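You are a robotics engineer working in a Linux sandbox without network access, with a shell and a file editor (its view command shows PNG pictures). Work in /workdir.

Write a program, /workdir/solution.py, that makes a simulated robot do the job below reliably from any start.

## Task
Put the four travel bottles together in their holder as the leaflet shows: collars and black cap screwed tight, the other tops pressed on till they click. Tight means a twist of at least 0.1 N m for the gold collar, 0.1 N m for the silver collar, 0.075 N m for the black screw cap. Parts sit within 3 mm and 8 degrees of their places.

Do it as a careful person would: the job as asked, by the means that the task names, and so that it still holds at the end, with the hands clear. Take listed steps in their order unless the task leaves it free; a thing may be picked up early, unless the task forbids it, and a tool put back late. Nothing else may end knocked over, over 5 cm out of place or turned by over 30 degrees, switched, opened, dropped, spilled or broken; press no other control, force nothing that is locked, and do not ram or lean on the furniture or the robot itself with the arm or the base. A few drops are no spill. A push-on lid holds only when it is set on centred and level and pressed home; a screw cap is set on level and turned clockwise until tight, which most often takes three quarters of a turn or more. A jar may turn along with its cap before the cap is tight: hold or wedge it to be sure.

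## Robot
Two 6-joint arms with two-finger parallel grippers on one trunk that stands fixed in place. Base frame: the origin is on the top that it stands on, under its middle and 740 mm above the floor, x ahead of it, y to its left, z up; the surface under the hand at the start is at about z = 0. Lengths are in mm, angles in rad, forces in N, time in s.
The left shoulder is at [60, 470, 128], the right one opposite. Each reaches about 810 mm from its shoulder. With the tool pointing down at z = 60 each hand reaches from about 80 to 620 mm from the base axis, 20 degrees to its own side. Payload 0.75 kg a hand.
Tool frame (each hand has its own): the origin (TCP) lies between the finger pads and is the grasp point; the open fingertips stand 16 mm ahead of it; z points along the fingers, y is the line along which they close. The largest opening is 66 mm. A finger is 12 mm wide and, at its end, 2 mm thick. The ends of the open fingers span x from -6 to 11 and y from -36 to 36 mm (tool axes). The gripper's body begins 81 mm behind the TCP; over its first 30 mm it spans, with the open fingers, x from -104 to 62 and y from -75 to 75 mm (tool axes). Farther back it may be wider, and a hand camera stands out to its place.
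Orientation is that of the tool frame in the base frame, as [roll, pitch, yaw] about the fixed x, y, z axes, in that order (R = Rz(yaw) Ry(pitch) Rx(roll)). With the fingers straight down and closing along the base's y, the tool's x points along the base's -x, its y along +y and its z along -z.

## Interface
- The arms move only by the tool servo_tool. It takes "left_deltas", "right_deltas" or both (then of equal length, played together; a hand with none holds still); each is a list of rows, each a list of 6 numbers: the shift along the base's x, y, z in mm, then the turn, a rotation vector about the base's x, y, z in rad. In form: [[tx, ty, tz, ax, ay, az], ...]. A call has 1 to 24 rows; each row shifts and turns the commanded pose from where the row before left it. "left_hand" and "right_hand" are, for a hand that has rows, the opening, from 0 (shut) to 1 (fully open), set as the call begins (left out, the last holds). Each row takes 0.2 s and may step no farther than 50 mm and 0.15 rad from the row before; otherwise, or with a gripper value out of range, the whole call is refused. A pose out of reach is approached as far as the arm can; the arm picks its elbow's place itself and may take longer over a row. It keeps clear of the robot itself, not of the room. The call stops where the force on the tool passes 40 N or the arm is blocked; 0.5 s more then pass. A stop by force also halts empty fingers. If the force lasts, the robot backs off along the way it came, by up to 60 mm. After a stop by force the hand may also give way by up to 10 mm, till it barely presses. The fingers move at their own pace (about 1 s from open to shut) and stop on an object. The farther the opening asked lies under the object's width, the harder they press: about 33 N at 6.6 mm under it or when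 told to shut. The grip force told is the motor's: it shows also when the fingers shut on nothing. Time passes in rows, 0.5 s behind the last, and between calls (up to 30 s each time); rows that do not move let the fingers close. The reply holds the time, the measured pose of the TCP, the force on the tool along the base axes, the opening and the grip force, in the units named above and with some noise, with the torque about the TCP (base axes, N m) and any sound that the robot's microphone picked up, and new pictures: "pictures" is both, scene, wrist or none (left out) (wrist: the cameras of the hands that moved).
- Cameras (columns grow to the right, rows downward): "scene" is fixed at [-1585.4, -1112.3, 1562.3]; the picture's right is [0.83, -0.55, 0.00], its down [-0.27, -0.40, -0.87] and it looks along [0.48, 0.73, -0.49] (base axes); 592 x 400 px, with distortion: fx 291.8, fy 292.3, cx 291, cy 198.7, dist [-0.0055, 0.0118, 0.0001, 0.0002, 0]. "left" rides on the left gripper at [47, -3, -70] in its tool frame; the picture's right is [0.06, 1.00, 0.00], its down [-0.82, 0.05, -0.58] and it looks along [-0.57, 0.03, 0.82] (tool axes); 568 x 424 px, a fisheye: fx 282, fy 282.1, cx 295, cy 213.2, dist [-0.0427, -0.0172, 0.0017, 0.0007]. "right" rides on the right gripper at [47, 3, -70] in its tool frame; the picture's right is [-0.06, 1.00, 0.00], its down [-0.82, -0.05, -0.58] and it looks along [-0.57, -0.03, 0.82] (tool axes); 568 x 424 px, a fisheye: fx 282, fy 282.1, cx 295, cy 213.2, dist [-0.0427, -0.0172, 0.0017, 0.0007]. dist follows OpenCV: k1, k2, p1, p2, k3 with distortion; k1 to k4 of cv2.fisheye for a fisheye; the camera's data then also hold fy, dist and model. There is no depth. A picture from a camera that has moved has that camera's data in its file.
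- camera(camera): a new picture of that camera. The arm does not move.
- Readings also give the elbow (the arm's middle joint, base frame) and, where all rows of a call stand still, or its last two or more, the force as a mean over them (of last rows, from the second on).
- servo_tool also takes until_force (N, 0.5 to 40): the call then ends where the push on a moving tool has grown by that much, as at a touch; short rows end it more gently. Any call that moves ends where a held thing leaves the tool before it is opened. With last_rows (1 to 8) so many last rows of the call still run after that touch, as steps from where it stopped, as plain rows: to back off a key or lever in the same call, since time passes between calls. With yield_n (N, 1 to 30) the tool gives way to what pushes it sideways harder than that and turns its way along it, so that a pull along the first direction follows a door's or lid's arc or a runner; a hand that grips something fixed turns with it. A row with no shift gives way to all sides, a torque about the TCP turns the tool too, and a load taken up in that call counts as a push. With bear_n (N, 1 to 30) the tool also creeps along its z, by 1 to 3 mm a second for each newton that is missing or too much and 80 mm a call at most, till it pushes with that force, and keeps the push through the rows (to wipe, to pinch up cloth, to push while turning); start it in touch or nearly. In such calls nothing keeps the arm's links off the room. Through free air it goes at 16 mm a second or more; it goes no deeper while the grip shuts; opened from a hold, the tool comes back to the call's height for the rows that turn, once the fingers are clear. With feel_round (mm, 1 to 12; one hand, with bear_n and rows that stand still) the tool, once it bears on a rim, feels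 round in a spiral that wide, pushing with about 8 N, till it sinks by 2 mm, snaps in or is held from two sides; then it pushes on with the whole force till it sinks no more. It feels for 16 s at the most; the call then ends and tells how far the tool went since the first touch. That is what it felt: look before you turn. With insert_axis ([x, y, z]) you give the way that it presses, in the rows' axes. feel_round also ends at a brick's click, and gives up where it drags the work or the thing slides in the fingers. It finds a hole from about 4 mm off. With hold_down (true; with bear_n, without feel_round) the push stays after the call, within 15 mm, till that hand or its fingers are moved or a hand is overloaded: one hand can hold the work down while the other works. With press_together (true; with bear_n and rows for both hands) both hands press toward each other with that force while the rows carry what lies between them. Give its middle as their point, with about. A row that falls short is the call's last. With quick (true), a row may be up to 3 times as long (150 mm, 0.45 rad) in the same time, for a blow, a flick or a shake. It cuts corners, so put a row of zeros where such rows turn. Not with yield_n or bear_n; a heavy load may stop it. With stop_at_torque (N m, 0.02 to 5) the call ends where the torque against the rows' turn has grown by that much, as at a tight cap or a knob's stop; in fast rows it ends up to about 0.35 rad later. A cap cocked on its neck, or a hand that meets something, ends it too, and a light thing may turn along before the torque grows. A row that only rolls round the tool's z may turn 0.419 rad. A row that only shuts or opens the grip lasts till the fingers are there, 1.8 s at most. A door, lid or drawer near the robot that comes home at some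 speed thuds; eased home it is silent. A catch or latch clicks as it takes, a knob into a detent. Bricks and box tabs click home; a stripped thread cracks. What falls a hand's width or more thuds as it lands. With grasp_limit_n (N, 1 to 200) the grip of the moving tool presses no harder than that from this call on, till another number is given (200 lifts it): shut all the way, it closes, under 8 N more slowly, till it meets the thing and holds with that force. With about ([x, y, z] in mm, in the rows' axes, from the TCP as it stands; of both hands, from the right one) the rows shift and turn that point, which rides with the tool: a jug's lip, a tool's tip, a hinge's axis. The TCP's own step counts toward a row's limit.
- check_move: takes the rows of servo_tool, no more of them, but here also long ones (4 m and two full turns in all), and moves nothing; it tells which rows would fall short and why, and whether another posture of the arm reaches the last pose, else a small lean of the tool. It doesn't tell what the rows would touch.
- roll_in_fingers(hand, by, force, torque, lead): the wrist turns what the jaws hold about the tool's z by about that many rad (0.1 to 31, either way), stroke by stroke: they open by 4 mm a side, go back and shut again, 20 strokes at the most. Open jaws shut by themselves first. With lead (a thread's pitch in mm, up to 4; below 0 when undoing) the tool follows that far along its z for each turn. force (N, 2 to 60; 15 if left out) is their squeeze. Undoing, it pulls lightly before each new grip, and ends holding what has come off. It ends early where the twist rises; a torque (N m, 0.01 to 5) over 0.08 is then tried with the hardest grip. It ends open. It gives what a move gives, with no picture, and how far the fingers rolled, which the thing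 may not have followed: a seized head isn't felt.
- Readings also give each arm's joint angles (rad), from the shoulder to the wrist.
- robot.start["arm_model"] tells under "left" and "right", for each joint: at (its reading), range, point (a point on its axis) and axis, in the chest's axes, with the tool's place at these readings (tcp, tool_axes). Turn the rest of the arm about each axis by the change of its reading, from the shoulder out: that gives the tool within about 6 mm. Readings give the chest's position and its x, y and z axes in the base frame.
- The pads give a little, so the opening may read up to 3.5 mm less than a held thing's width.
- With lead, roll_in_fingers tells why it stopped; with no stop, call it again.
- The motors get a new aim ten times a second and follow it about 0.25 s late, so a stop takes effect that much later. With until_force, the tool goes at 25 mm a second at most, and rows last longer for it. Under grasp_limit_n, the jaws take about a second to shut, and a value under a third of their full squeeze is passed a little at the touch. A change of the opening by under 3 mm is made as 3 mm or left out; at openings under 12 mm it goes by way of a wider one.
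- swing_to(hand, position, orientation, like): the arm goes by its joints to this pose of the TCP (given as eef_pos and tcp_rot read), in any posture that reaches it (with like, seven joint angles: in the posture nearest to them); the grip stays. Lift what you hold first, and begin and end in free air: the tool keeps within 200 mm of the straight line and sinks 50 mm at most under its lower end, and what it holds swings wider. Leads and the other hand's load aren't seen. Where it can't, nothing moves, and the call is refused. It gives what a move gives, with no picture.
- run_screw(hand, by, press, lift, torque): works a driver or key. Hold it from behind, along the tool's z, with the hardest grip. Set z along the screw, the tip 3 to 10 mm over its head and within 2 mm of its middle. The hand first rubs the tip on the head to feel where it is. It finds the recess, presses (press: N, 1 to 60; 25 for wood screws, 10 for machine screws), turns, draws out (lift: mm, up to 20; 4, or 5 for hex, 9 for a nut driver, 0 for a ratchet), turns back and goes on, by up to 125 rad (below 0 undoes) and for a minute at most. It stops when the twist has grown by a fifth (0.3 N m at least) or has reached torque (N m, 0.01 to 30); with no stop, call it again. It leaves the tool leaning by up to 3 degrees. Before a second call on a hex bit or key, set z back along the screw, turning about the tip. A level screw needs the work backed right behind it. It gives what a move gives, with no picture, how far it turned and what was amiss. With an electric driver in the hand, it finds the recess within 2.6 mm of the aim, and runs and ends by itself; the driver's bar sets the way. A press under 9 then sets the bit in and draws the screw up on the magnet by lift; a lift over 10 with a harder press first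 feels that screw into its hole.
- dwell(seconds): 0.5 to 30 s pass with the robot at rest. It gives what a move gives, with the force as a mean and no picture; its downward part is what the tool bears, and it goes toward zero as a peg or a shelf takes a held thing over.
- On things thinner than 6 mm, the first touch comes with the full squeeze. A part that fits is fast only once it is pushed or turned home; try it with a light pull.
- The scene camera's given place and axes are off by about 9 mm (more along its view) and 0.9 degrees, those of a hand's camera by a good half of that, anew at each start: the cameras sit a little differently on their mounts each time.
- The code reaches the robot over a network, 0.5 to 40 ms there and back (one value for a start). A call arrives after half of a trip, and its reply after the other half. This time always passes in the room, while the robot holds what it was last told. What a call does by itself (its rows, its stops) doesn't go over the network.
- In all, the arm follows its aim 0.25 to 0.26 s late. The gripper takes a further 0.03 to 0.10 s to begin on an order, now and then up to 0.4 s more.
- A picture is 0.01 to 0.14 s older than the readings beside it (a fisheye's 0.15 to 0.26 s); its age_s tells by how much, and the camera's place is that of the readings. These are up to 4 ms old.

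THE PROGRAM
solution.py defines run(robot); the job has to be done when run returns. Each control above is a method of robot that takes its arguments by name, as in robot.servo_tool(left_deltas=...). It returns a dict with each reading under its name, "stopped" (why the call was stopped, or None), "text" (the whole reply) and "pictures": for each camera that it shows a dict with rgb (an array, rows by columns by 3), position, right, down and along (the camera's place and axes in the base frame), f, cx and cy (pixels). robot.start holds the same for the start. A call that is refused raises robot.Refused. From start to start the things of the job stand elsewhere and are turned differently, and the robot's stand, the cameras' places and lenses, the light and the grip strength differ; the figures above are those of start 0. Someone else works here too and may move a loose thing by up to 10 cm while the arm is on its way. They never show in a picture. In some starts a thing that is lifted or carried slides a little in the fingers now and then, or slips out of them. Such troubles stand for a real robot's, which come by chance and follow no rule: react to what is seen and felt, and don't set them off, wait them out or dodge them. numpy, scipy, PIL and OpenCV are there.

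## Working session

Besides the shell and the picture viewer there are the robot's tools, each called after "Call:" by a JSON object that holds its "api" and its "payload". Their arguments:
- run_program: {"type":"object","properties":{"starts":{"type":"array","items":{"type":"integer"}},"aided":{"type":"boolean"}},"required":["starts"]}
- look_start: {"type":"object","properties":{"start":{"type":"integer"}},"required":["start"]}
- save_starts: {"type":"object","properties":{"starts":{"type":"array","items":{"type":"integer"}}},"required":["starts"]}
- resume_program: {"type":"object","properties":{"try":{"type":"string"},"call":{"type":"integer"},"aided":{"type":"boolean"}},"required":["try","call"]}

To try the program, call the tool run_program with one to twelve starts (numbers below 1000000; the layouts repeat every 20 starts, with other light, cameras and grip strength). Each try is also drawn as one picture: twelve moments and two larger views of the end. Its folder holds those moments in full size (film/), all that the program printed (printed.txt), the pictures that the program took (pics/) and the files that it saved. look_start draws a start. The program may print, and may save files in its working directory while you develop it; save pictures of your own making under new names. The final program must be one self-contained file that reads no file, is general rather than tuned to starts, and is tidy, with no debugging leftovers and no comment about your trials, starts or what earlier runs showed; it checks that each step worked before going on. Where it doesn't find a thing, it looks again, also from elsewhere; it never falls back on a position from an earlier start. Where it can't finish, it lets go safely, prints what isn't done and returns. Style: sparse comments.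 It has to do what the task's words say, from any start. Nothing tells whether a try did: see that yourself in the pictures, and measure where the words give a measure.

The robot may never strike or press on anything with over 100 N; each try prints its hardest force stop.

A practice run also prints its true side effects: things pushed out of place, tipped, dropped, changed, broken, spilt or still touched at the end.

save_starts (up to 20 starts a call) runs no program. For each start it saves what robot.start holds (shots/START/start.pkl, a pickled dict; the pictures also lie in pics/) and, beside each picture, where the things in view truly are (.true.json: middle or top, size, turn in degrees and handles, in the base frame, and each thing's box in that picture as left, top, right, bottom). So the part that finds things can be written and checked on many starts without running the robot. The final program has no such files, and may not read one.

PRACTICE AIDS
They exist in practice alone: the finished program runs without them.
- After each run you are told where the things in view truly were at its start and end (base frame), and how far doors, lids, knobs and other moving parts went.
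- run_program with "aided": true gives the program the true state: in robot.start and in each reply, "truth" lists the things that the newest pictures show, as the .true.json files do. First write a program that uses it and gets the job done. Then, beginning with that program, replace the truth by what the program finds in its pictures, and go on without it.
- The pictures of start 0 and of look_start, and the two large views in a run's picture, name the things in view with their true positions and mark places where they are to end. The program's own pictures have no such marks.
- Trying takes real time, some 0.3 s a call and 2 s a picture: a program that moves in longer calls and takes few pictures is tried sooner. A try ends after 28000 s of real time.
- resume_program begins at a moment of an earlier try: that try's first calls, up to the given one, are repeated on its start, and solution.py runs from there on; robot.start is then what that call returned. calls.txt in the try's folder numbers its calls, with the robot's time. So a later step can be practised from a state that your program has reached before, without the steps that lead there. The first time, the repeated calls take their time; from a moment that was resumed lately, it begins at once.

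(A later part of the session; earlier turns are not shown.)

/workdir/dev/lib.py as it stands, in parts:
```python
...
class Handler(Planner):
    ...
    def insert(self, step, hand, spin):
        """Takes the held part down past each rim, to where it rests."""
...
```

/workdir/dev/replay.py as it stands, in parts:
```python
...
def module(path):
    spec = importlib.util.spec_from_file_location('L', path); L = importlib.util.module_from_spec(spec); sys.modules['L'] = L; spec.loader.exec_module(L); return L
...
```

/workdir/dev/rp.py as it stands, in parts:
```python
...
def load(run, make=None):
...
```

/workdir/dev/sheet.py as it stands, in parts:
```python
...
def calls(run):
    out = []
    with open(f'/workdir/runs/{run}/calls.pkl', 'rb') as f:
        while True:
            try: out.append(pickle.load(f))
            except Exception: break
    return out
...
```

```bash
cd /workdir; cat src/d_scene.py; cat /tmp/j1.py
```

```text
# ---------------------------------------------------------------- where things and hands truly are

# For each arm: joint zeros, joint flex under load, base pose, camera mount, and what the model leaves out.
ZERO, FLEX, BASE, MOUNT, REST = slice(0, 6), slice(6, 10), slice(10, 16), slice(16, 22), slice(22, 28)
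ARM_SIGMA = np.r_[np.array([1.5, 1.2, 1.2, 4, 1.5, 2.5, .4, .8, 1, 1]) * DEG, 3, 3, 2, [.4 * DEG] * 3,
                  5, 5, 5, [.9 * DEG] * 3, .7, .7, .7, [.2 * DEG] * 3]


def spread(shift, turn):
    """Covariance of a pose from its deviations in mm and degrees."""
    return np.diag(np.r_[np.broadcast_to(shift, 3), np.broadcast_to(turn, 3) * DEG] ** 2)


def both(R):
    return np.kron(np.eye(2), R)


class Body:
    """T is the pose on the table, or in the tool's frame while a hand holds it; None while it is lost."""

    def __init__(self, name, shape):
        self.name, self.shape, self.T, self.hand, self.at = name, shape, None, None, None


class Scene:
    """One Kalman filter over both arms' errors and all bodies' poses."""

    def __init__(self, link, bodies):
        self.link, self.bodies = link, bodies
        self.at = {h: slice(28 * i, 28 * i + 28) for i, h in enumerate(HANDS)}
        for i, body in enumerate(bodies):
            body.at = slice(56 + 6 * i, 62 + 6 * i)
        self.x = np.zeros(56)
        self.P = np.diag(np.r_[ARM_SIGMA, ARM_SIGMA, np.zeros(6 * len(bodies))] ** 2)
        self.seen_from = {h: link.joints(h) for h in HANDS}
        self.mounts, self.grey = {}, {h: np.full(3, 160, np.float32) for h in HANDS}
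        self.jaws = {h: Body('jaws', JAWS) for h in HANDS}
        for h in HANDS:
            picture, reply = link.reply['pictures'][h], link.reply
            u, _, vt = np.linalg.svd(np.array([picture['right'], picture['down'], picture['along']]).T)
            tool = pose(Rotation.from_euler('xyz', reply[h + '_tcp_rot']).as_matrix(), reply[h + '_eef_pos'])
            self.mounts[h] = inv(tool) @ pose(u @ vt, picture['position'])
            self.jaws[h].T, self.jaws[h].hand = np.eye(4), h

    def kept(self, h, q):
        moved = norm(q - self.seen_from[h])
        return math.exp(-(moved + .03 * (moved > 0)) / .4)

    def tool(self, h, q=None):
        """The true tool pose at these joint readings, and its rate with the state."""
        q = self.link.joints(h) if q is None else q
        x, load, kept = self.x[self.at[h]], gravity_load(h, q)[1:5], self.kept(h, q)
        true = q + x[ZERO] + np.r_[0, x[FLEX] * load, 0]
        T, rates = shifted(fk(h, true), -shoulder(h)), jacobian(h, true)
        J = np.zeros((6, len(self.P)))
        J[:, self.at[h]] = np.c_[rates, rates[:, 1:5] * load, carry_over(T[:3, 3]), np.zeros((6, 6)), kept * np.eye(6)]
        return nudged(pose(rot(x[BASE][3:]), shoulder(h) + x[BASE][:3]) @ T, kept * x[REST]), J

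    def joints_for(self, h, goal):
        """The readings at which the true tool stands at `goal`; None if out of reach."""
        x = self.x[self.at[h]]
        goal = shifted(inv(pose(rot(x[BASE][3:]), shoulder(h) + x[BASE][:3])) @ goal, shoulder(h))
        q = ik(h, goal)
        for _ in range(2):
            if q is None:
                return None
            true = ik(h, nudged(goal, -self.kept(h, q) * x[REST]))
            q = None if true is None else true - x[ZERO] - np.r_[0, x[FLEX] * gravity_load(h, q)[1:5], 0]
        return q if slack(q) > 0 else None

    def riding(self, h, q, T, at):
        tool, J = self.tool(h, q)
        J = carry_over(tool[:3, :3] @ T[:3, 3]) @ J
        if at:
            J[:, at] += both(tool[:3, :3])
        return tool @ T, J

    def mount(self, h):
        return nudged(self.mounts[h], self.x[self.at[h]][MOUNT])

    def camera(self, view):
        first = self.at[view.h].start + MOUNT.start
        return self.riding(view.h, view.joints[view.h], self.mount(view.h), slice(first, first + 6))

    def placed(self, body, view=None):
        if body.hand:
            return self.riding(body.hand, view and view.joints[body.hand], body.T, body.at)
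        J = np.zeros((6, len(self.P)))
        J[:, body.at] = np.eye(6)
        return body.T, J

    def relative(self, view, body):
        (C, JC), (T, JT) = self.camera(view), self.placed(body, view)
        return inv(C) @ T, both(C[:3, :3].T) @ (JT - carry_over(T[:3, 3] - C[:3, 3]) @ JC)

    def put(self, body, T, noise, J=None, hand=None):
        """Gives the body a new pose whose error is J times the state's error, plus noise."""
        J = np.zeros((6, len(self.P))) if J is None else J
        rows = J @ self.P
        own = rows @ J.T + noise
        self.P[body.at], self.P[:, body.at] = rows, rows.T
        self.P[body.at, body.at] = own
        body.T, body.hand = T, hand

    def put_on(self, body, parent, T, noise):
        J = carry_over(parent.T[:3, :3] @ T[:3, 3]) @ self.placed(parent)[1]
        self.put(body, parent.T @ T, noise, J)

    def put_in_hand(self, body, h, noise):
        self.arrive(h, self.link.joints(h))
        (tool, JH), (T, JT) = self.tool(h), self.placed(body)
        J = both(tool[:3, :3].T) @ (JT - carry_over(T[:3, 3] - tool[:3, 3]) @ JH)
        self.put(body, inv(tool) @ T, noise, J, h)

    def let_go(self, body, noise):
        self.arrive(body.hand, self.link.joints(body.hand))
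        T, J = self.placed(body)
        self.put(body, T, noise, J)

    def know(self, body, H, miss, sigma):
        """Takes in that H times a twist of the body's pose should be `miss`."""
        PH = self.P[:, body.at] @ H.T
        gain = PH @ np.linalg.inv(H @ PH[body.at] + np.diag(np.square(sigma)))
        self.move_by(gain @ miss)
        self.P = self.P - gain @ PH.T

    def arrive(self, h, q):
        kept, first = self.kept(h, q), self.at[h].start + REST.start
        rest = slice(first, first + 6)
        self.x[rest] *= kept
        self.P[rest] *= kept
        self.P[:, rest] *= kept
        self.P[rest, rest] += np.diag((1 - kept ** 2) * ARM_SIGMA[REST] ** 2)
        self.seen_from[h] = q

    def view(self, h, picture):
        view = View(picture, h, {k: self.link.joints(k) for k in HANDS}, {k: self.link.opening(k) for k in HANDS})
        view.balance(self.camera(view)[0], self.grey[h])
        self.grey[h] = view.grey
        return view

    def hands_in(self, view):
        for h in HANDS:
            tool = self.tool(h, view.joints[h])[0]
            for side, shape in FINGERS.items():
                yield shape, tool @ pose(p=(0, side * view.openings[h] / 2, 0))
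            if h != view.h:
                yield WRIST_PARTS, tool

    def others(self, view, body=None):
        """Everything else that can be in the way of the view, in the camera's frame."""
        into = inv(self.camera(view)[0])
        shapes = [(b.shape, self.placed(b, view)[0]) for b in self.bodies if b is not body and b.T is not None]
        return [(shape, into @ T) for shape, T in shapes + list(self.hands_in(view))]

    def fit(self, view, image, body, noise=0.):
        self.arrive(view.h, view.joints[view.h])
        T, H = self.relative(view, body)
        into = both(T[:3, :3] @ body.T[:3, :3].T)
        S = H @ self.P @ H.T + into @ (noise + np.zeros((6, 6))) @ into.T
        others = [] if body.shape is JAWS else self.others(view, body)
        return Fit(view.lens, image, body.shape, T, S, others, body.hand == view.h)

    def move_by(self, step):
        self.x = self.x + step[:56]
        for body in self.bodies:
            if body.T is not None and step[body.at].any():
                body.T = nudged(body.T, step[body.at])

    def mismatch(self, view, body, fit):
        """Chi-square of a fit against the scene as it stands."""
        T, H = self.relative(view, body)
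        A, pull = fit.information, fit.pull - fit.information @ twist_to(fit.T, T)
        return pull @ np.linalg.solve(A + A @ H @ self.P @ H.T @ A + np.linalg.inv(spread(3, 10)), pull)

    def absorb(self, view, body, fit):
        self.arrive(view.h, view.joints[view.h])
        total = np.zeros(len(self.P))
        for _ in range(4):
            T, H = self.relative(view, body)
            PH = self.P @ H.T
            gain = PH @ np.linalg.inv(np.eye(6) + fit.information @ H @ PH)
            step = gain @ (fit.pull - fit.information @ (twist_to(fit.T, T) - H @ total)) - total
            total += step
            self.move_by(step)
            if norm((H @ step)[3:]) < .01:
                break
        self.P = self.P - gain @ fit.information @ PH.T
        self.P = (self.P + self.P.T) / 2

    def memo(self):
        return self.x.copy(), self.P.copy(), dict(self.seen_from), [(b.T, b.hand) for b in self.bodies]

    def restore(self, memo):
        self.x, self.P, self.seen_from = memo[0].copy(), memo[1].copy(), dict(memo[2])
        for body, (T, hand) in zip(self.bodies, memo[3]):
            body.T, body.hand = T, hand
import sys; sys.path.insert(0,'/workdir/dev')
from at import *
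import numpy as np, cv2, os
L=module('/workdir/dev/lib.py')
run=sys.argv[1]; tiles=[]
f0=L.Sight.track
def track(s,view,body,*a,**k):
    r=f0(s,view,body,*a,**k)
    if body.name=='jaws':
        x=s.scene.x[s.scene.at[view.h]][L.MOUNT]
        print(view.h,r.taken,'%.2f'%r.quality,r.count,'%.0f'%r.surprise,x[:3].round(1),np.degrees(x[3:]).round(1))
        if view.h=='right' and len(tiles)<4:
            im=cv2.resize((255*(view.rgb/255)**.6).astype(np.uint8),None,fx=1.2,fy=1.2); uv=L.outline(view.lens,body.shape,r.T,[])[0]
            for u in uv[::2]: cv2.circle(im,tuple(((u+.5)*1.2-.5).round().astype(int)),0,(0,255,0),-1)
            tiles.append(im[:300])
    return r
L.Sight.track=track
replay(L,run,27)
cv2.imwrite('/tmp/t.png',np.vstack([np.hstack(tiles[:2]),np.hstack(tiles[2:4])])[...,::-1])
```

```bash
cd /workdir; cat src/c_view.py; grep -n "JAWS\|FINGER" src/*.py; cat dev/replay.py
```

```text
# ---------------------------------------------------------------- pictures

class Lens:
    def __init__(self, picture):
        self.f = np.array([picture['f'], picture['fy']], np.float32)
        self.c = np.array([picture['cx'], picture['cy']], np.float32)
        self.k = [float(k) for k in picture['dist']]
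        self.size = np.array(picture['rgb'].shape[1::-1])

    def bend(self, angle):
        t2, k = np.minimum(angle, 1.2) ** 2, self.k
        return angle * (1 + t2 * (k[0] + t2 * (k[1] + t2 * (k[2] + t2 * k[3]))))

    def project(self, P):
        r = np.hypot(P[..., 0], P[..., 1]) + 1e-9
        return P[..., :2] * (self.bend(np.arctan2(r, P[..., 2])) / r)[..., None] * self.f + self.c

    def rays(self, step):
        flat = (np.dstack(np.meshgrid(*[np.arange(0, n + step, step) for n in self.size])) - self.c) / self.f
        angles = np.linspace(0, 1.6, 300)
        angle = np.interp(norm(flat), self.bend(angles), angles)[..., None]
        return np.dstack([unit(flat) * np.sin(angle), np.cos(angle)])

    def shows(self, uv, margin=4):
        return ((uv > margin) & (uv < self.size - 1 - margin)).all(-1) & (norm(uv - self.c) < .96 * self.f[0] - margin)


def sample(image, uv, how=cv2.INTER_LINEAR):
    uv = uv.astype(np.float32)
    return cv2.remap(image, uv[..., 0], uv[..., 1], how)


def likeness(hsv, look):
    """0 to 1: how well colours suit a look (a row of LOOK_TABLE, or one row for each row of colours)."""
    hue, spread, s_low, s_high, v_low, v_high = np.asarray(look, np.float32).T[..., None]
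    h, s, v = hsv[..., 0], hsv[..., 1], hsv[..., 2]
    off = abs((h + 25 * (s - .3) * (hue == LOOKS['gold'][0]) - hue + 180) % 360 - 180)
    worst = np.minimum.reduce([(spread - off) / 6, (s - s_low) / .12, (s_high - s) / .12,
                               (v - v_low) / .12, (v_high - v) / .12])
    return np.clip(worst + .5, 0, 1)


def to_hsv(colours):
    return cv2.cvtColor(np.maximum(colours, 0).astype(np.float32), cv2.COLOR_RGB2HSV)


class View:
    """A hand camera's picture with the readings of its moment."""

    def __init__(self, picture, h, joints, openings):
        self.rgb, self.lens, self.h, self.joints, self.openings = picture['rgb'], Lens(picture), h, joints, openings
        self.grey = np.full(3, 160, np.float32)

    def balance(self, camera, fallback):
        x, y = np.meshgrid(np.arange(90., 480, 8), np.arange(-500., 500, 8))
        P = apply(inv(camera), np.dstack([x, y, 0 * x]))
        uv = self.lens.project(P)
        colours, seen = sample(self.rgb, uv).astype(np.float32), self.lens.shows(uv, 30)
        level = colours.max(2)
        seen &= (level > 85) & (colours.min(2) > .8 * level)
        if seen.sum() < 40:
            self.grey = fallback
            return
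        colours, weight = colours[seen], norm(P[seen]) ** -3
        order = np.argsort(colours.sum(1))
        middle = colours[order[np.searchsorted(np.cumsum(weight[order]), weight.sum() / 2)]].sum()
        self.grey = np.median(colours[abs(colours.sum(1) / middle - 1) < .08], 0)

    def image(self):
        return cv2.GaussianBlur(self.rgb.astype(np.float32), (0, 0), .6) / self.grey


def crossings(shape, T, points, margin):
    """For sight lines to `points` (camera frame): the share of the way at which each enters the shape."""
    eye, rays = -T[:3, 3] @ T[:3, :3], points @ T[:3, :3]
    entry, directions = np.full(len(points), np.inf), unit(rays)
    for solid in shape.solids:
        to_centre = solid.centre - eye
        near = np.nonzero(to_centre @ to_centre - (directions @ to_centre) ** 2 < (solid.radius + 2 * margin) ** 2)[0]
        if len(near):
            rate = rays[near] @ solid.planes[:, :3].T + 1e-12
            t = (margin - solid.planes[:, :3] @ eye - solid.planes[:, 3]) / rate
            first, last = np.where(rate < 0, t, -np.inf).max(1), np.where(rate > 0, t, np.inf).min(1)
            entry[near] = np.minimum(entry[near], np.where((first < last) & (first > 0), first, np.inf))
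    return entry


def outline(lens, shape, T, others, held=False):
    """The shape's visible edge points: pixel, normal in the picture, its rate with the pose, row in shape.edges.

    Of a held part, edges against the dark fingers are left out.
    """
    E = shape.edges
    toward = unit(-T[:3, 3] @ T[:3, :3] - E[:, :3])
    f1, f2, kind = (E[:, 6:9] * toward).sum(1), (E[:, 9:12] * toward).sum(1), E[:, 13]
    inner = np.where(kind == RIM, f1 > .25, (kind == CREASE) & (f1 > .1) & (f2 > 0))
    broad = np.maximum(f1, f2) > np.where(kind == FOOT, .35, 0)
    rows = np.nonzero(inner | (kind != RIM) & (f1 * f2 < 0) & broad)[0]
    P = apply(T, E[rows, :3])
    across = cross(E[rows, 3:6], toward[rows])
    pixels = E[rows, 12] * norm(across) * lens.f[0] / norm(P) * lens.shows(lens.project(P))
    tally = np.cumsum(pixels) // max(1.5, pixels.sum() / 260)
    keep = np.diff(tally, prepend=0) > 0
    rows, P, across = rows[keep], P[keep], unit(across[keep])
    E, inner = E[rows], inner[rows]
    outward = E[:, 9:12] + E[:, 6:9] * np.where(E[:, 13] == RIM, 0, np.where(inner, -1, 1))[:, None]
    across = (across * np.sign((across * outward).sum(1))[:, None]) @ T[:3, :3].T
    keep = crossings(shape, T, P + .3 * across * ~inner[:, None], 0) > np.where(inner, 1 - 4 / norm(P), 9)
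    for other, place in others:
        keep &= crossings(other, place, P, .8) > (1.5 if held and other in FINGERS.values() else 1 - 1.5 / norm(P))
    P, across, rows = P[keep], across[keep], rows[keep]
    uv = lens.project(P)
    along = unit(lens.project(P + .1 * E[keep, 3:6] @ T[:3, :3].T) - uv)
    normal = along[:, ::-1] * [1, -1]
    scale = ((lens.project(P + .1 * across) - uv) * normal).sum(1) * 10
    rate = across * abs(scale)[:, None]
    return uv, normal * np.sign(scale)[:, None], np.c_[rate, cross(P - T[:3, 3], rate)], rows, inner[keep]


def probe(image, uv, normal, looks, inner, reach):
    """The likeliest edges along each normal: offsets and weights, and how well the colour inside suits."""
    steps = np.arange(-reach - 2, reach + 2.1, .5)
    line = sample(image, uv[:, None] + steps[:, None] * normal[:, None], cv2.INTER_CUBIC)
    hsv = to_hsv(line)
    like = likeness(hsv, LOOK_TABLE[looks])
    slope = norm(line[:, 5:-3] - line[:, 3:-5])
    ratio = (hsv[:, :-8, 2] + .02) / (hsv[:, 8:, 2] + .02)
    names = np.array(LOOK_NAMES)[looks][:, None]
    differs = np.maximum((1 - like[:, 8:]) * (names != 'black'), np.select(
        [names == 'black', inner[:, None] | (names == 'wood'), names == 'silver', names == 'white'],
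        [ramp(ratio, .85, .62), ramp(ratio, 1.04, 1.14), .8 + 0 * ratio, ramp(ratio, .6, 1.15)], 0))
    like = np.maximum(like, (names == 'gold') * ramp(hsv[..., 2], 1.2, 1.35))
    weight = like[:, :-8] * differs * slope / (slope + .06) * ramp(slope, .015, .04)
    weight *= .4 + .6 * slope / (slope.max(1, keepdims=True) + 1e-6)
    weight[:, 1:-1] *= (slope[:, 1:-1] >= slope[:, :-2]) & (slope[:, 1:-1] > slope[:, 2:])
    i, j = np.arange(len(uv))[:, None], np.argsort(-weight[:, 1:-1], axis=1)[:, :4] + 1
    before, peak, after = slope[i, j - 1], slope[i, j], slope[i, j + 1]
    offset = steps[j + 4] + np.clip(.25 * (before - after) / np.minimum(before - 2 * peak + after, -1e-6), -.5, .5)
    return offset, weight[i, j], like[:, len(steps) // 2 - 4]


def likeliest(offset, weight, J, S):
    """The pose step with most edges behind it, out of a grid along the least known directions; and the grid's pitch."""
    values, vectors = np.linalg.eigh(S)
    root = vectors * np.sqrt(np.maximum(values, 0))
    _, sizes, directions = np.linalg.svd(J @ root / len(J) ** .5, full_matrices=False)
    counts = np.minimum(2 * (2 * sizes[:3]).astype(int) + 1, (19, 15, 7))
    axes = [np.linspace(-3, 3, n) if n > 1 else [0] for n in counts]
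    grid = np.stack(np.meshgrid(*axes), -1).reshape(-1, 3)
    steps, few = grid @ directions[:3] @ root.T, slice(None, None, 1 + len(J) // 70)
    pitch = max(1., sizes[0] / 4, sizes[1] / 3, sizes[2] / 1.5, sizes[3])
    miss = (offset[few] - (steps @ J[few].T)[..., None]) / pitch
    support = (np.sqrt(weight[few]) / (1 + miss ** 2 / 2) ** 2).max(2).mean(1)
    return steps[np.argmax(support - .006 * (grid ** 2).sum(1))], pitch


class Fit:
    """A shape's pose in the camera frame, drawn onto the edges in the picture from a guess with covariance S.

    Besides the pose it allows for blur that widens the outline, and for a small shift and stretch of the picture.
    """

    def __init__(self, lens, image, shape, guess, S, others, held=False):
        self.quality, self.count, self.surprise, self.T = 0., 0, 0., guess
        prior = np.diag(np.r_[np.zeros(6), .35, .25, .25, .002] ** 2)
        prior[:6, :6] = S
        z, blur = np.zeros(10), None
        for _ in range(6):
            self.T, at = nudged(guess, z), np.r_[z[:6], np.zeros(4)]
            uv, normal, J, rows, inner = outline(lens, shape, self.T, others, held)
            if len(uv) < 12:
                return
            first = blur is None
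            if first:
                blur = float(np.clip(np.sqrt(np.percentile((J @ S * J).sum(1), 90)), 1.6, 12))
            slop = np.hypot(.45, shape.edges[rows, 15] * norm(J[:, :3]))
            J = np.c_[J, ~inner, normal, ((uv - lens.c) * normal).sum(1)]
            looks = shape.edges[rows, 14].astype(int)
            if held:
                looks[looks == LOOK_NAMES.index('white')] = LOOK_NAMES.index('silver')
            offset, weight, inside = probe(image, uv, normal, looks, inner, math.ceil(2.5 * blur + 2))
            if first:
                z[:6], pitch = likeliest(offset, weight, J[:, :6], S)
                blur = min(blur, 1.6 * pitch)
            for sigma in np.hypot(np.outer([1, .8, .6, .45], blur), slop):
                miss = (offset - (J @ (z - at))[:, None]) / sigma[:, None]
                w = weight / (1 + miss ** 2 / 6) ** 3.5
                total = w.sum(1)
                target = (w * offset).sum(1) / (total + 1e-9)
                trust = total / (total + .1) * min(1, 100 / len(uv)) / sigma ** 2
                A, b = (J.T * trust) @ J, J.T @ (trust * target)
                z = prior @ np.linalg.solve(np.eye(10) + A @ prior, b + A @ at)
            if blur <= .8 and abs(J[:, :6] @ (z - at)[:6]).max() < .7:
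                break
            blur = max(.8, .45 * blur)
        gain = A[:6, 6:] @ np.linalg.inv(A[6:, 6:] + np.linalg.inv(prior[6:, 6:]))
        self.information, self.pull = A[:6, :6] - gain @ A[6:, :6], b[:6] - gain @ b[6:]
        miss = (offset - (J @ (z - at))[:, None]) / np.hypot(slop, .9)[:, None]
        self.found = (ramp(weight, .03, .2) * np.exp(-.5 * miss ** 2)).max(1)
        self.rows, self.count = rows, len(rows)
        self.quality, self.filled = self.found.mean(), inside.mean()
        self.surprise = float(z[:6] @ np.linalg.solve(S + 1e-8 * np.eye(6), z[:6]))
src/b_things.py:1:FINGERS = {side: finger(side) for side in (1, -1)}
src/b_things.py:2:JAWS = open_jaws(JAW_EDGES)
src/c_view.py:110:        keep &= crossings(other, place, P, .8) > (1.5 if held and other in FINGERS.values() else 1 - 1.5 / norm(P))
src/d_scene.py:37:        self.jaws = {h: Body('jaws', JAWS) for h in HANDS}
src/d_scene.py:145:            for side, shape in FINGERS.items():
src/d_scene.py:161:        others = [] if body.shape is JAWS else self.others(view, body)
src/f_room.py:21:FINGER_POINTS, WRIST_POINTS = finger_points(), skin(WRIST_PARTS, 24)
src/f_room.py:25:    points = FINGER_POINTS + [0, opening / 2, 0]
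src/i_plan.py:23:        points = apply(inv(self.T), FINGER_POINTS + [0, self.width / 2, 0])
"""replay(run, libfile, stop): runs the job on the recorded replies; returns at call `stop`"""
import sys, pickle, importlib.util, numpy as np
np.set_printoptions(precision=2,suppress=True,linewidth=200)
class Done(BaseException): pass
class Tape:
    Refused = type('Refused', (Exception,), {})
    def __init__(s, run, stop):
        s.f = open(f'/workdir/runs/{run}/calls.pkl', 'rb'); s.start = pickle.load(s.f)[2]; s.n = 0; s.stop = stop; s.off = None
    def __getattr__(s, name):
        def call(**k):
            if s.n >= s.stop: raise Done
            try: n, kk, r = pickle.load(s.f)
            except EOFError: raise Done
            s.n += 1
            if s.off is None and (n != name or set(k) != set(kk) or any(np.shape(k[x]) != np.shape(kk[x]) or abs(np.array(k[x]) - kk[x]).max() > .05 for x in k if 'deltas' in x)):
                s.off = s.n; print('diverged at', s.n)
            return r
        return call
def module(path):
    spec = importlib.util.spec_from_file_location('L', path); L = importlib.util.module_from_spec(spec); sys.modules['L'] = L; spec.loader.exec_module(L); return L
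def replay(L, run, stop, hook=None):
    tape = Tape(run, stop); jobs = []; init = L.Job.__init__
    def keep(s, r): init(s, r); jobs.append(s)
    L.Job.__init__ = keep
    if hook: hook(tape)
    try: L.run(tape)
    except Done: pass
    L.Job.__init__ = init
    return jobs[0]
```

```bash
cd /workdir; grep -n -B1 -A14 "def open_jaws\|^JAW_EDGES" src/b_shapes.py; sed -i 's/tiles.append(im\[:300\])/tiles.append(im)/' /tmp/j1.py; python /tmp/j1.py 040_start285; ls runs | wc -l; ls runs | tail -50 | tr '\n' ' '
```

```text
94-# Finger edges that the hand's own camera sees against the background: both ends, and the way out of the finger.
95:JAW_EDGES = np.array([
96-    [-1.1, -.06, 15.6, -24.06, 6.34, -47.37, -1, 0, 0], [0, -.07, 15.92, 7.5, -.02, 16.02, 0, -1, 1],
97-    [8.85, 1.97, 15.6, 17.01, 20.2, -25.61, 1, 1, 0], [-18.08, 7.61, -56.62, -18.69, 7.87, -61.58, -1, 0, 0],
98-    [6.02, 7.43, -55.71, 14.02, 7.49, -55.7, 0, 0, 1], [10.74, 4.55, -42.96, 15.1, 7.09, -48.26, -1, 0, -1]])
99-
100-
101:def open_jaws(edges):
102-    rims = []
103-    for side in (1, -1):
104-        for a, b, outward in edges.reshape(-1, 3, 3) * [1, side, 1]:
105-            apart = np.array([0, side * STROKE / 2, 0])
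106-            rims.append(edge_points(a + apart, b + apart, np.array([1, -side, -1]), outward, RIM, 'black', 0))
107-    return Shape(box((-1, 1), (-1, 1), (-91, -89)), rims=rims)
left True 0.94 187 1 [-3.   2.1 -2.2] [ 0.1 -0.5 -0.4]
left True 0.94 187 0 [-3.   2.1 -2.2] [ 0.1 -0.5 -0.4]
left True 0.95 187 0 [-3.   2.1 -2.2] [ 0.1 -0.5 -0.4]
right True 0.78 184 5 [-0.1 -4.4  0.5] [ 0.7 -0.3  1.7]
right True 0.77 184 0 [-0.2 -4.3  0.5] [ 0.7 -0.3  1.7]
right True 0.79 184 0 [-0.1 -4.2  0.5] [ 0.7 -0.3  1.7]
right True 0.72 184 0 [-0.1 -4.3  0.5] [ 0.7 -0.3  1.7]
right True 0.79 184 0 [-0.1 -4.3  0.5] [ 0.7 -0.3  1.7]
right True 0.79 184 0 [-0.1 -4.3  0.5] [ 0.7 -0.3  1.7]
right True 0.78 184 0 [-0.1 -4.3  0.5] [ 0.7 -0.3  1.7]
right False 0.55 184 0 [-0.1 -4.3  0.5] [ 0.7 -0.3  1.7]
right True 0.61 184 0 [-0.1 -4.3  0.5] [ 0.7 -0.3  1.7]
left True 0.89 187 0 [-3.   2.1 -2.2] [ 0.1 -0.5 -0.4]
left True 0.94 187 0 [-3.   2.1 -2.2] [ 0.1 -0.5 -0.4]
left True 0.97 187 0 [-3.   2.1 -2.2] [ 0.1 -0.5 -0.4]
left True 0.94 187 0 [-3.   2.1 -2.2] [ 0.1 -0.5 -0.4]
left True 0.81 187 0 [-3.   2.1 -2.2] [ 0.1 -0.5 -0.4]
left True 0.79 187 0 [-3.   2.1 -2.2] [ 0.1 -0.5 -0.4]
217
036_start248 036_start250 036_start252 036_start254 036_start256 036_start258 036_start259 037_start228 037_start240 037_start243 037_start246 037_start247 037_start248 037_start250 037_start252 037_start254 037_start256 037_start258 037_start259 038_start256 038_start260 038_start261 038_start262 038_start263 038_start264 038_start265 038_start266 038_start267 038_start268 038_start269 039_start260 039_start270 039_start271 039_start272 039_start273 039_start274 039_start275 039_start277 040_start276 040_start278 040_start279 040_start281 040_start282 040_start283 040_start284 040_start285 040_start286 040_start287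 040_start288 040_start289 
```

View /tmp/t.png

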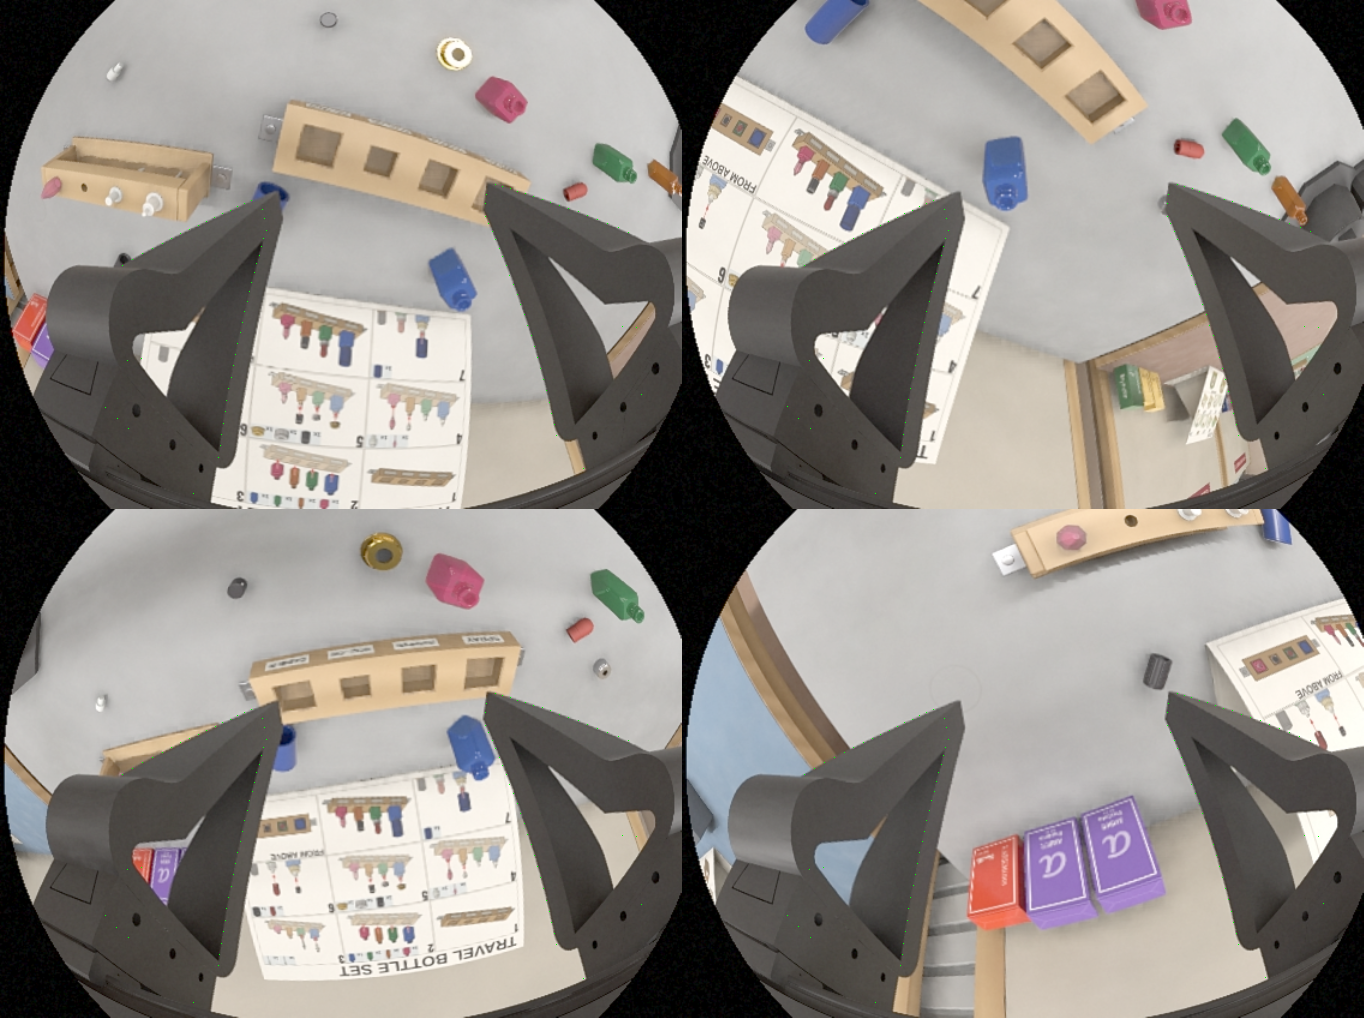

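```bash
cd /workdir; grep -n "def survey" -A32 src/k_job.py src/h_desk.py | head -90; grep -n "jaws" src/*.py; cat > /tmp/j2.py <<'E'
import sys; sys.path.insert(0,'/workdir/dev')
from replay import *
import glob, os, pickle
L=module('/workdir/dev/lib.py')
out={}
for d in sorted(glob.glob('/workdir/runs/*')):
    run=os.path.basename(d); st=int(run.split('start')[1])
    if not os.path.exists(d+'/calls.pkl') or int(run[:3])<20: continue
    try:
        f=open(d+'/calls.pkl','rb'); rs=[]
        for i in range(30):
            r=pickle.load(f)[2]
            if isinstance(r,dict) and r.get('pictures'): rs.append(r)
    except Exception as e: pass
    if len(rs)>=4 and rs[0]['time_s']<1: out[st]=[{k:v for k,v in r.items() if k not in('truth',)} for r in rs[:5]]
for st in out:
    for r in out[st]: r['pictures']={k:v for k,v in r['pictures'].items() if k!='scene'}
print(len(out), sorted(out))
pickle.dump(out,open('/tmp/jawviews.pkl','wb'))
E
python /tmp/j2.py
```

```text
src/k_job.py:27:    def survey_anew(self):
src/k_job.py-28-        self.surveys += 1
src/k_job.py-29-        return self.survey(NEAR + OUTER, self.surveys)
src/k_job.py-30-
src/k_job.py-31-    def seek(self, part, views=()):
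src/k_job.py-32-        """Looks round where the part last was, then everywhere, and closely at whatever may be it."""
src/k_job.py-33-        views, last, checked = list(views), part.hint, []
src/k_job.py-34-        rounds = [(-15, 0, 15), (-70, -50, -30), (30, 50, 70)] * (last is not None) + [None]
src/k_job.py-35-
src/k_job.py-36-        def shown_in(pictures, least=.7):
src/k_job.py-37-            return bool(pictures) and self.sight.find(part, Search(self.scene, pictures), part.stances, least)
src/k_job.py-38-
src/k_job.py-39-        part.hint = last if views else None
src/k_job.py-40-        while True:
src/k_job.py-41-            if part.hint is not None and len(checked) < 4 and all(norm(part.hint - spot) > 15 for spot in checked):
src/k_job.py-42-                checked.append(part.hint)
src/k_job.py-43-                new = self.glance(part.hint, (-90, -60, -30), 160) + self.glance(part.hint, (10, 40, 70, 100), 160)
src/k_job.py-44-                if shown_in(new):
src/k_job.py-45-                    return True
src/k_job.py-46-            elif rounds:
src/k_job.py-47-                headings = rounds.pop(0)
src/k_job.py-48-                new = self.glance(last * [1, 1, 0], headings, 240) if headings else self.survey_anew()
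src/k_job.py-49-            else:
src/k_job.py-50-                return shown_in(views, .62)
src/k_job.py-51-            views += new
src/k_job.py-52-            if shown_in(views):
src/k_job.py-53-                return True
src/k_job.py-54-
src/k_job.py-55-    def locate(self, views, disturbed):
src/k_job.py-56-        """Finds the parts whose places aren't known: all in these views first, then one by one."""
src/k_job.py-57-        search, lost = Search(self.scene, views), [part for part in self.parts.values() if part.T is None]
src/k_job.py-58-        for part in lost:
src/k_job.py-59-            self.sight.find(part, search, part.stances if disturbed else [] if part.name in HANGS else [part.usual], .7)
--
src/h_desk.py:39:    def survey(self, stations, change=0):
src/h_desk.py-40-        """A picture from each station with each hand, drawn back where the station has no room."""
src/h_desk.py-41-        views = []
src/h_desk.py-42-        for h in (OTHER[self.active], self.active):
src/h_desk.py-43-            hand = self.use(h)
src/h_desk.py-44-            for x, *rest in np.add(stations, CHANGES[change % len(CHANGES)]):
src/h_desk.py-45-                postures = [station(h, x - back, *rest) for back in (0, 40, 80, 120)]
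src/h_desk.py-46-                q = next((q for q in postures if slack(q) > 0 and hand.gap_at(q, STROKE) > 5), None)
src/h_desk.py-47-                if q is not None:
src/h_desk.py-48-                    hand.travel(q, STROKE, look=True)
src/h_desk.py-49-                    views.append(hand.view())
src/h_desk.py-50-        return views
src/h_desk.py-51-
src/h_desk.py-52-    def look_at(self, point, headings, distance=130., slopes=(35, 50, 20)):
src/h_desk.py-53-        """Takes a camera that far from the point, looking along one of the headings; None if neither can get there."""
src/h_desk.py-54-        best = 9., None, None
src/h_desk.py-55-        for h, heading, (k, slope), aside in itertools.product(HANDS, headings, enumerate(slopes), (0, -20, 20)):
src/h_desk.py-56-            hand, sightline = self.hands[h], tool_axes(heading, slope * DEG)[:, 2]
src/h_desk.py-57-            R = tool_axes(heading + aside * DEG, (slope - 25) * DEG)
src/h_desk.py-58-            tool = pose(R, point - distance * sightline - R @ self.scene.mount(h)[:3, 3])
src/h_desk.py-59-            q = ik(h, tool)
src/h_desk.py-60-            if slack(q) > .05 and base_gap(q) > 20:
src/h_desk.py-61-                cost = strain(q) + hand.qualms(q) + .4 * k + .015 * abs(aside) + .7 * (h != self.active)
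src/h_desk.py-62-                q = self.scene.joints_for(h, tool) if cost < best[0] else None
src/h_desk.py-63-                if q is not None and hand.gap_at(q, STROKE) > 12:
src/h_desk.py-64-                    best = cost, h, q
src/h_desk.py-65-        if best[1]:
src/h_desk.py-66-            hand = self.use(best[1])
src/h_desk.py-67-            hand.travel(best[2], STROKE, look=True)
src/h_desk.py-68-            return hand.view()
src/b_shapes.py:101:def open_jaws(edges):
src/b_things.py:2:JAWS = open_jaws(JAW_EDGES)
src/d_scene.py:37:        self.jaws = {h: Body('jaws', JAWS) for h in HANDS}
src/d_scene.py:43:            self.jaws[h].T, self.jaws[h].hand = np.eye(4), h
src/d_sight.py:136:                self.track(view, scene.jaws[h])
src/j_handle.py:28:            sight.track(view, self.scene.jaws[view.h], image)
56 [41, 49, 51, 59, 220, 221, 222, 224, 225, 228, 229, 231, 233, 234, 235, 237, 240, 243, 246, 247, 248, 250, 252, 254, 256, 258, 259, 260, 261, 262, 263, 264, 265, 266, 267, 268, 269, 270, 271, 272, 273, 274, 275, 276, 277, 278, 279, 281, 282, 283, 284, 285, 286, 287, 288, 289]
```

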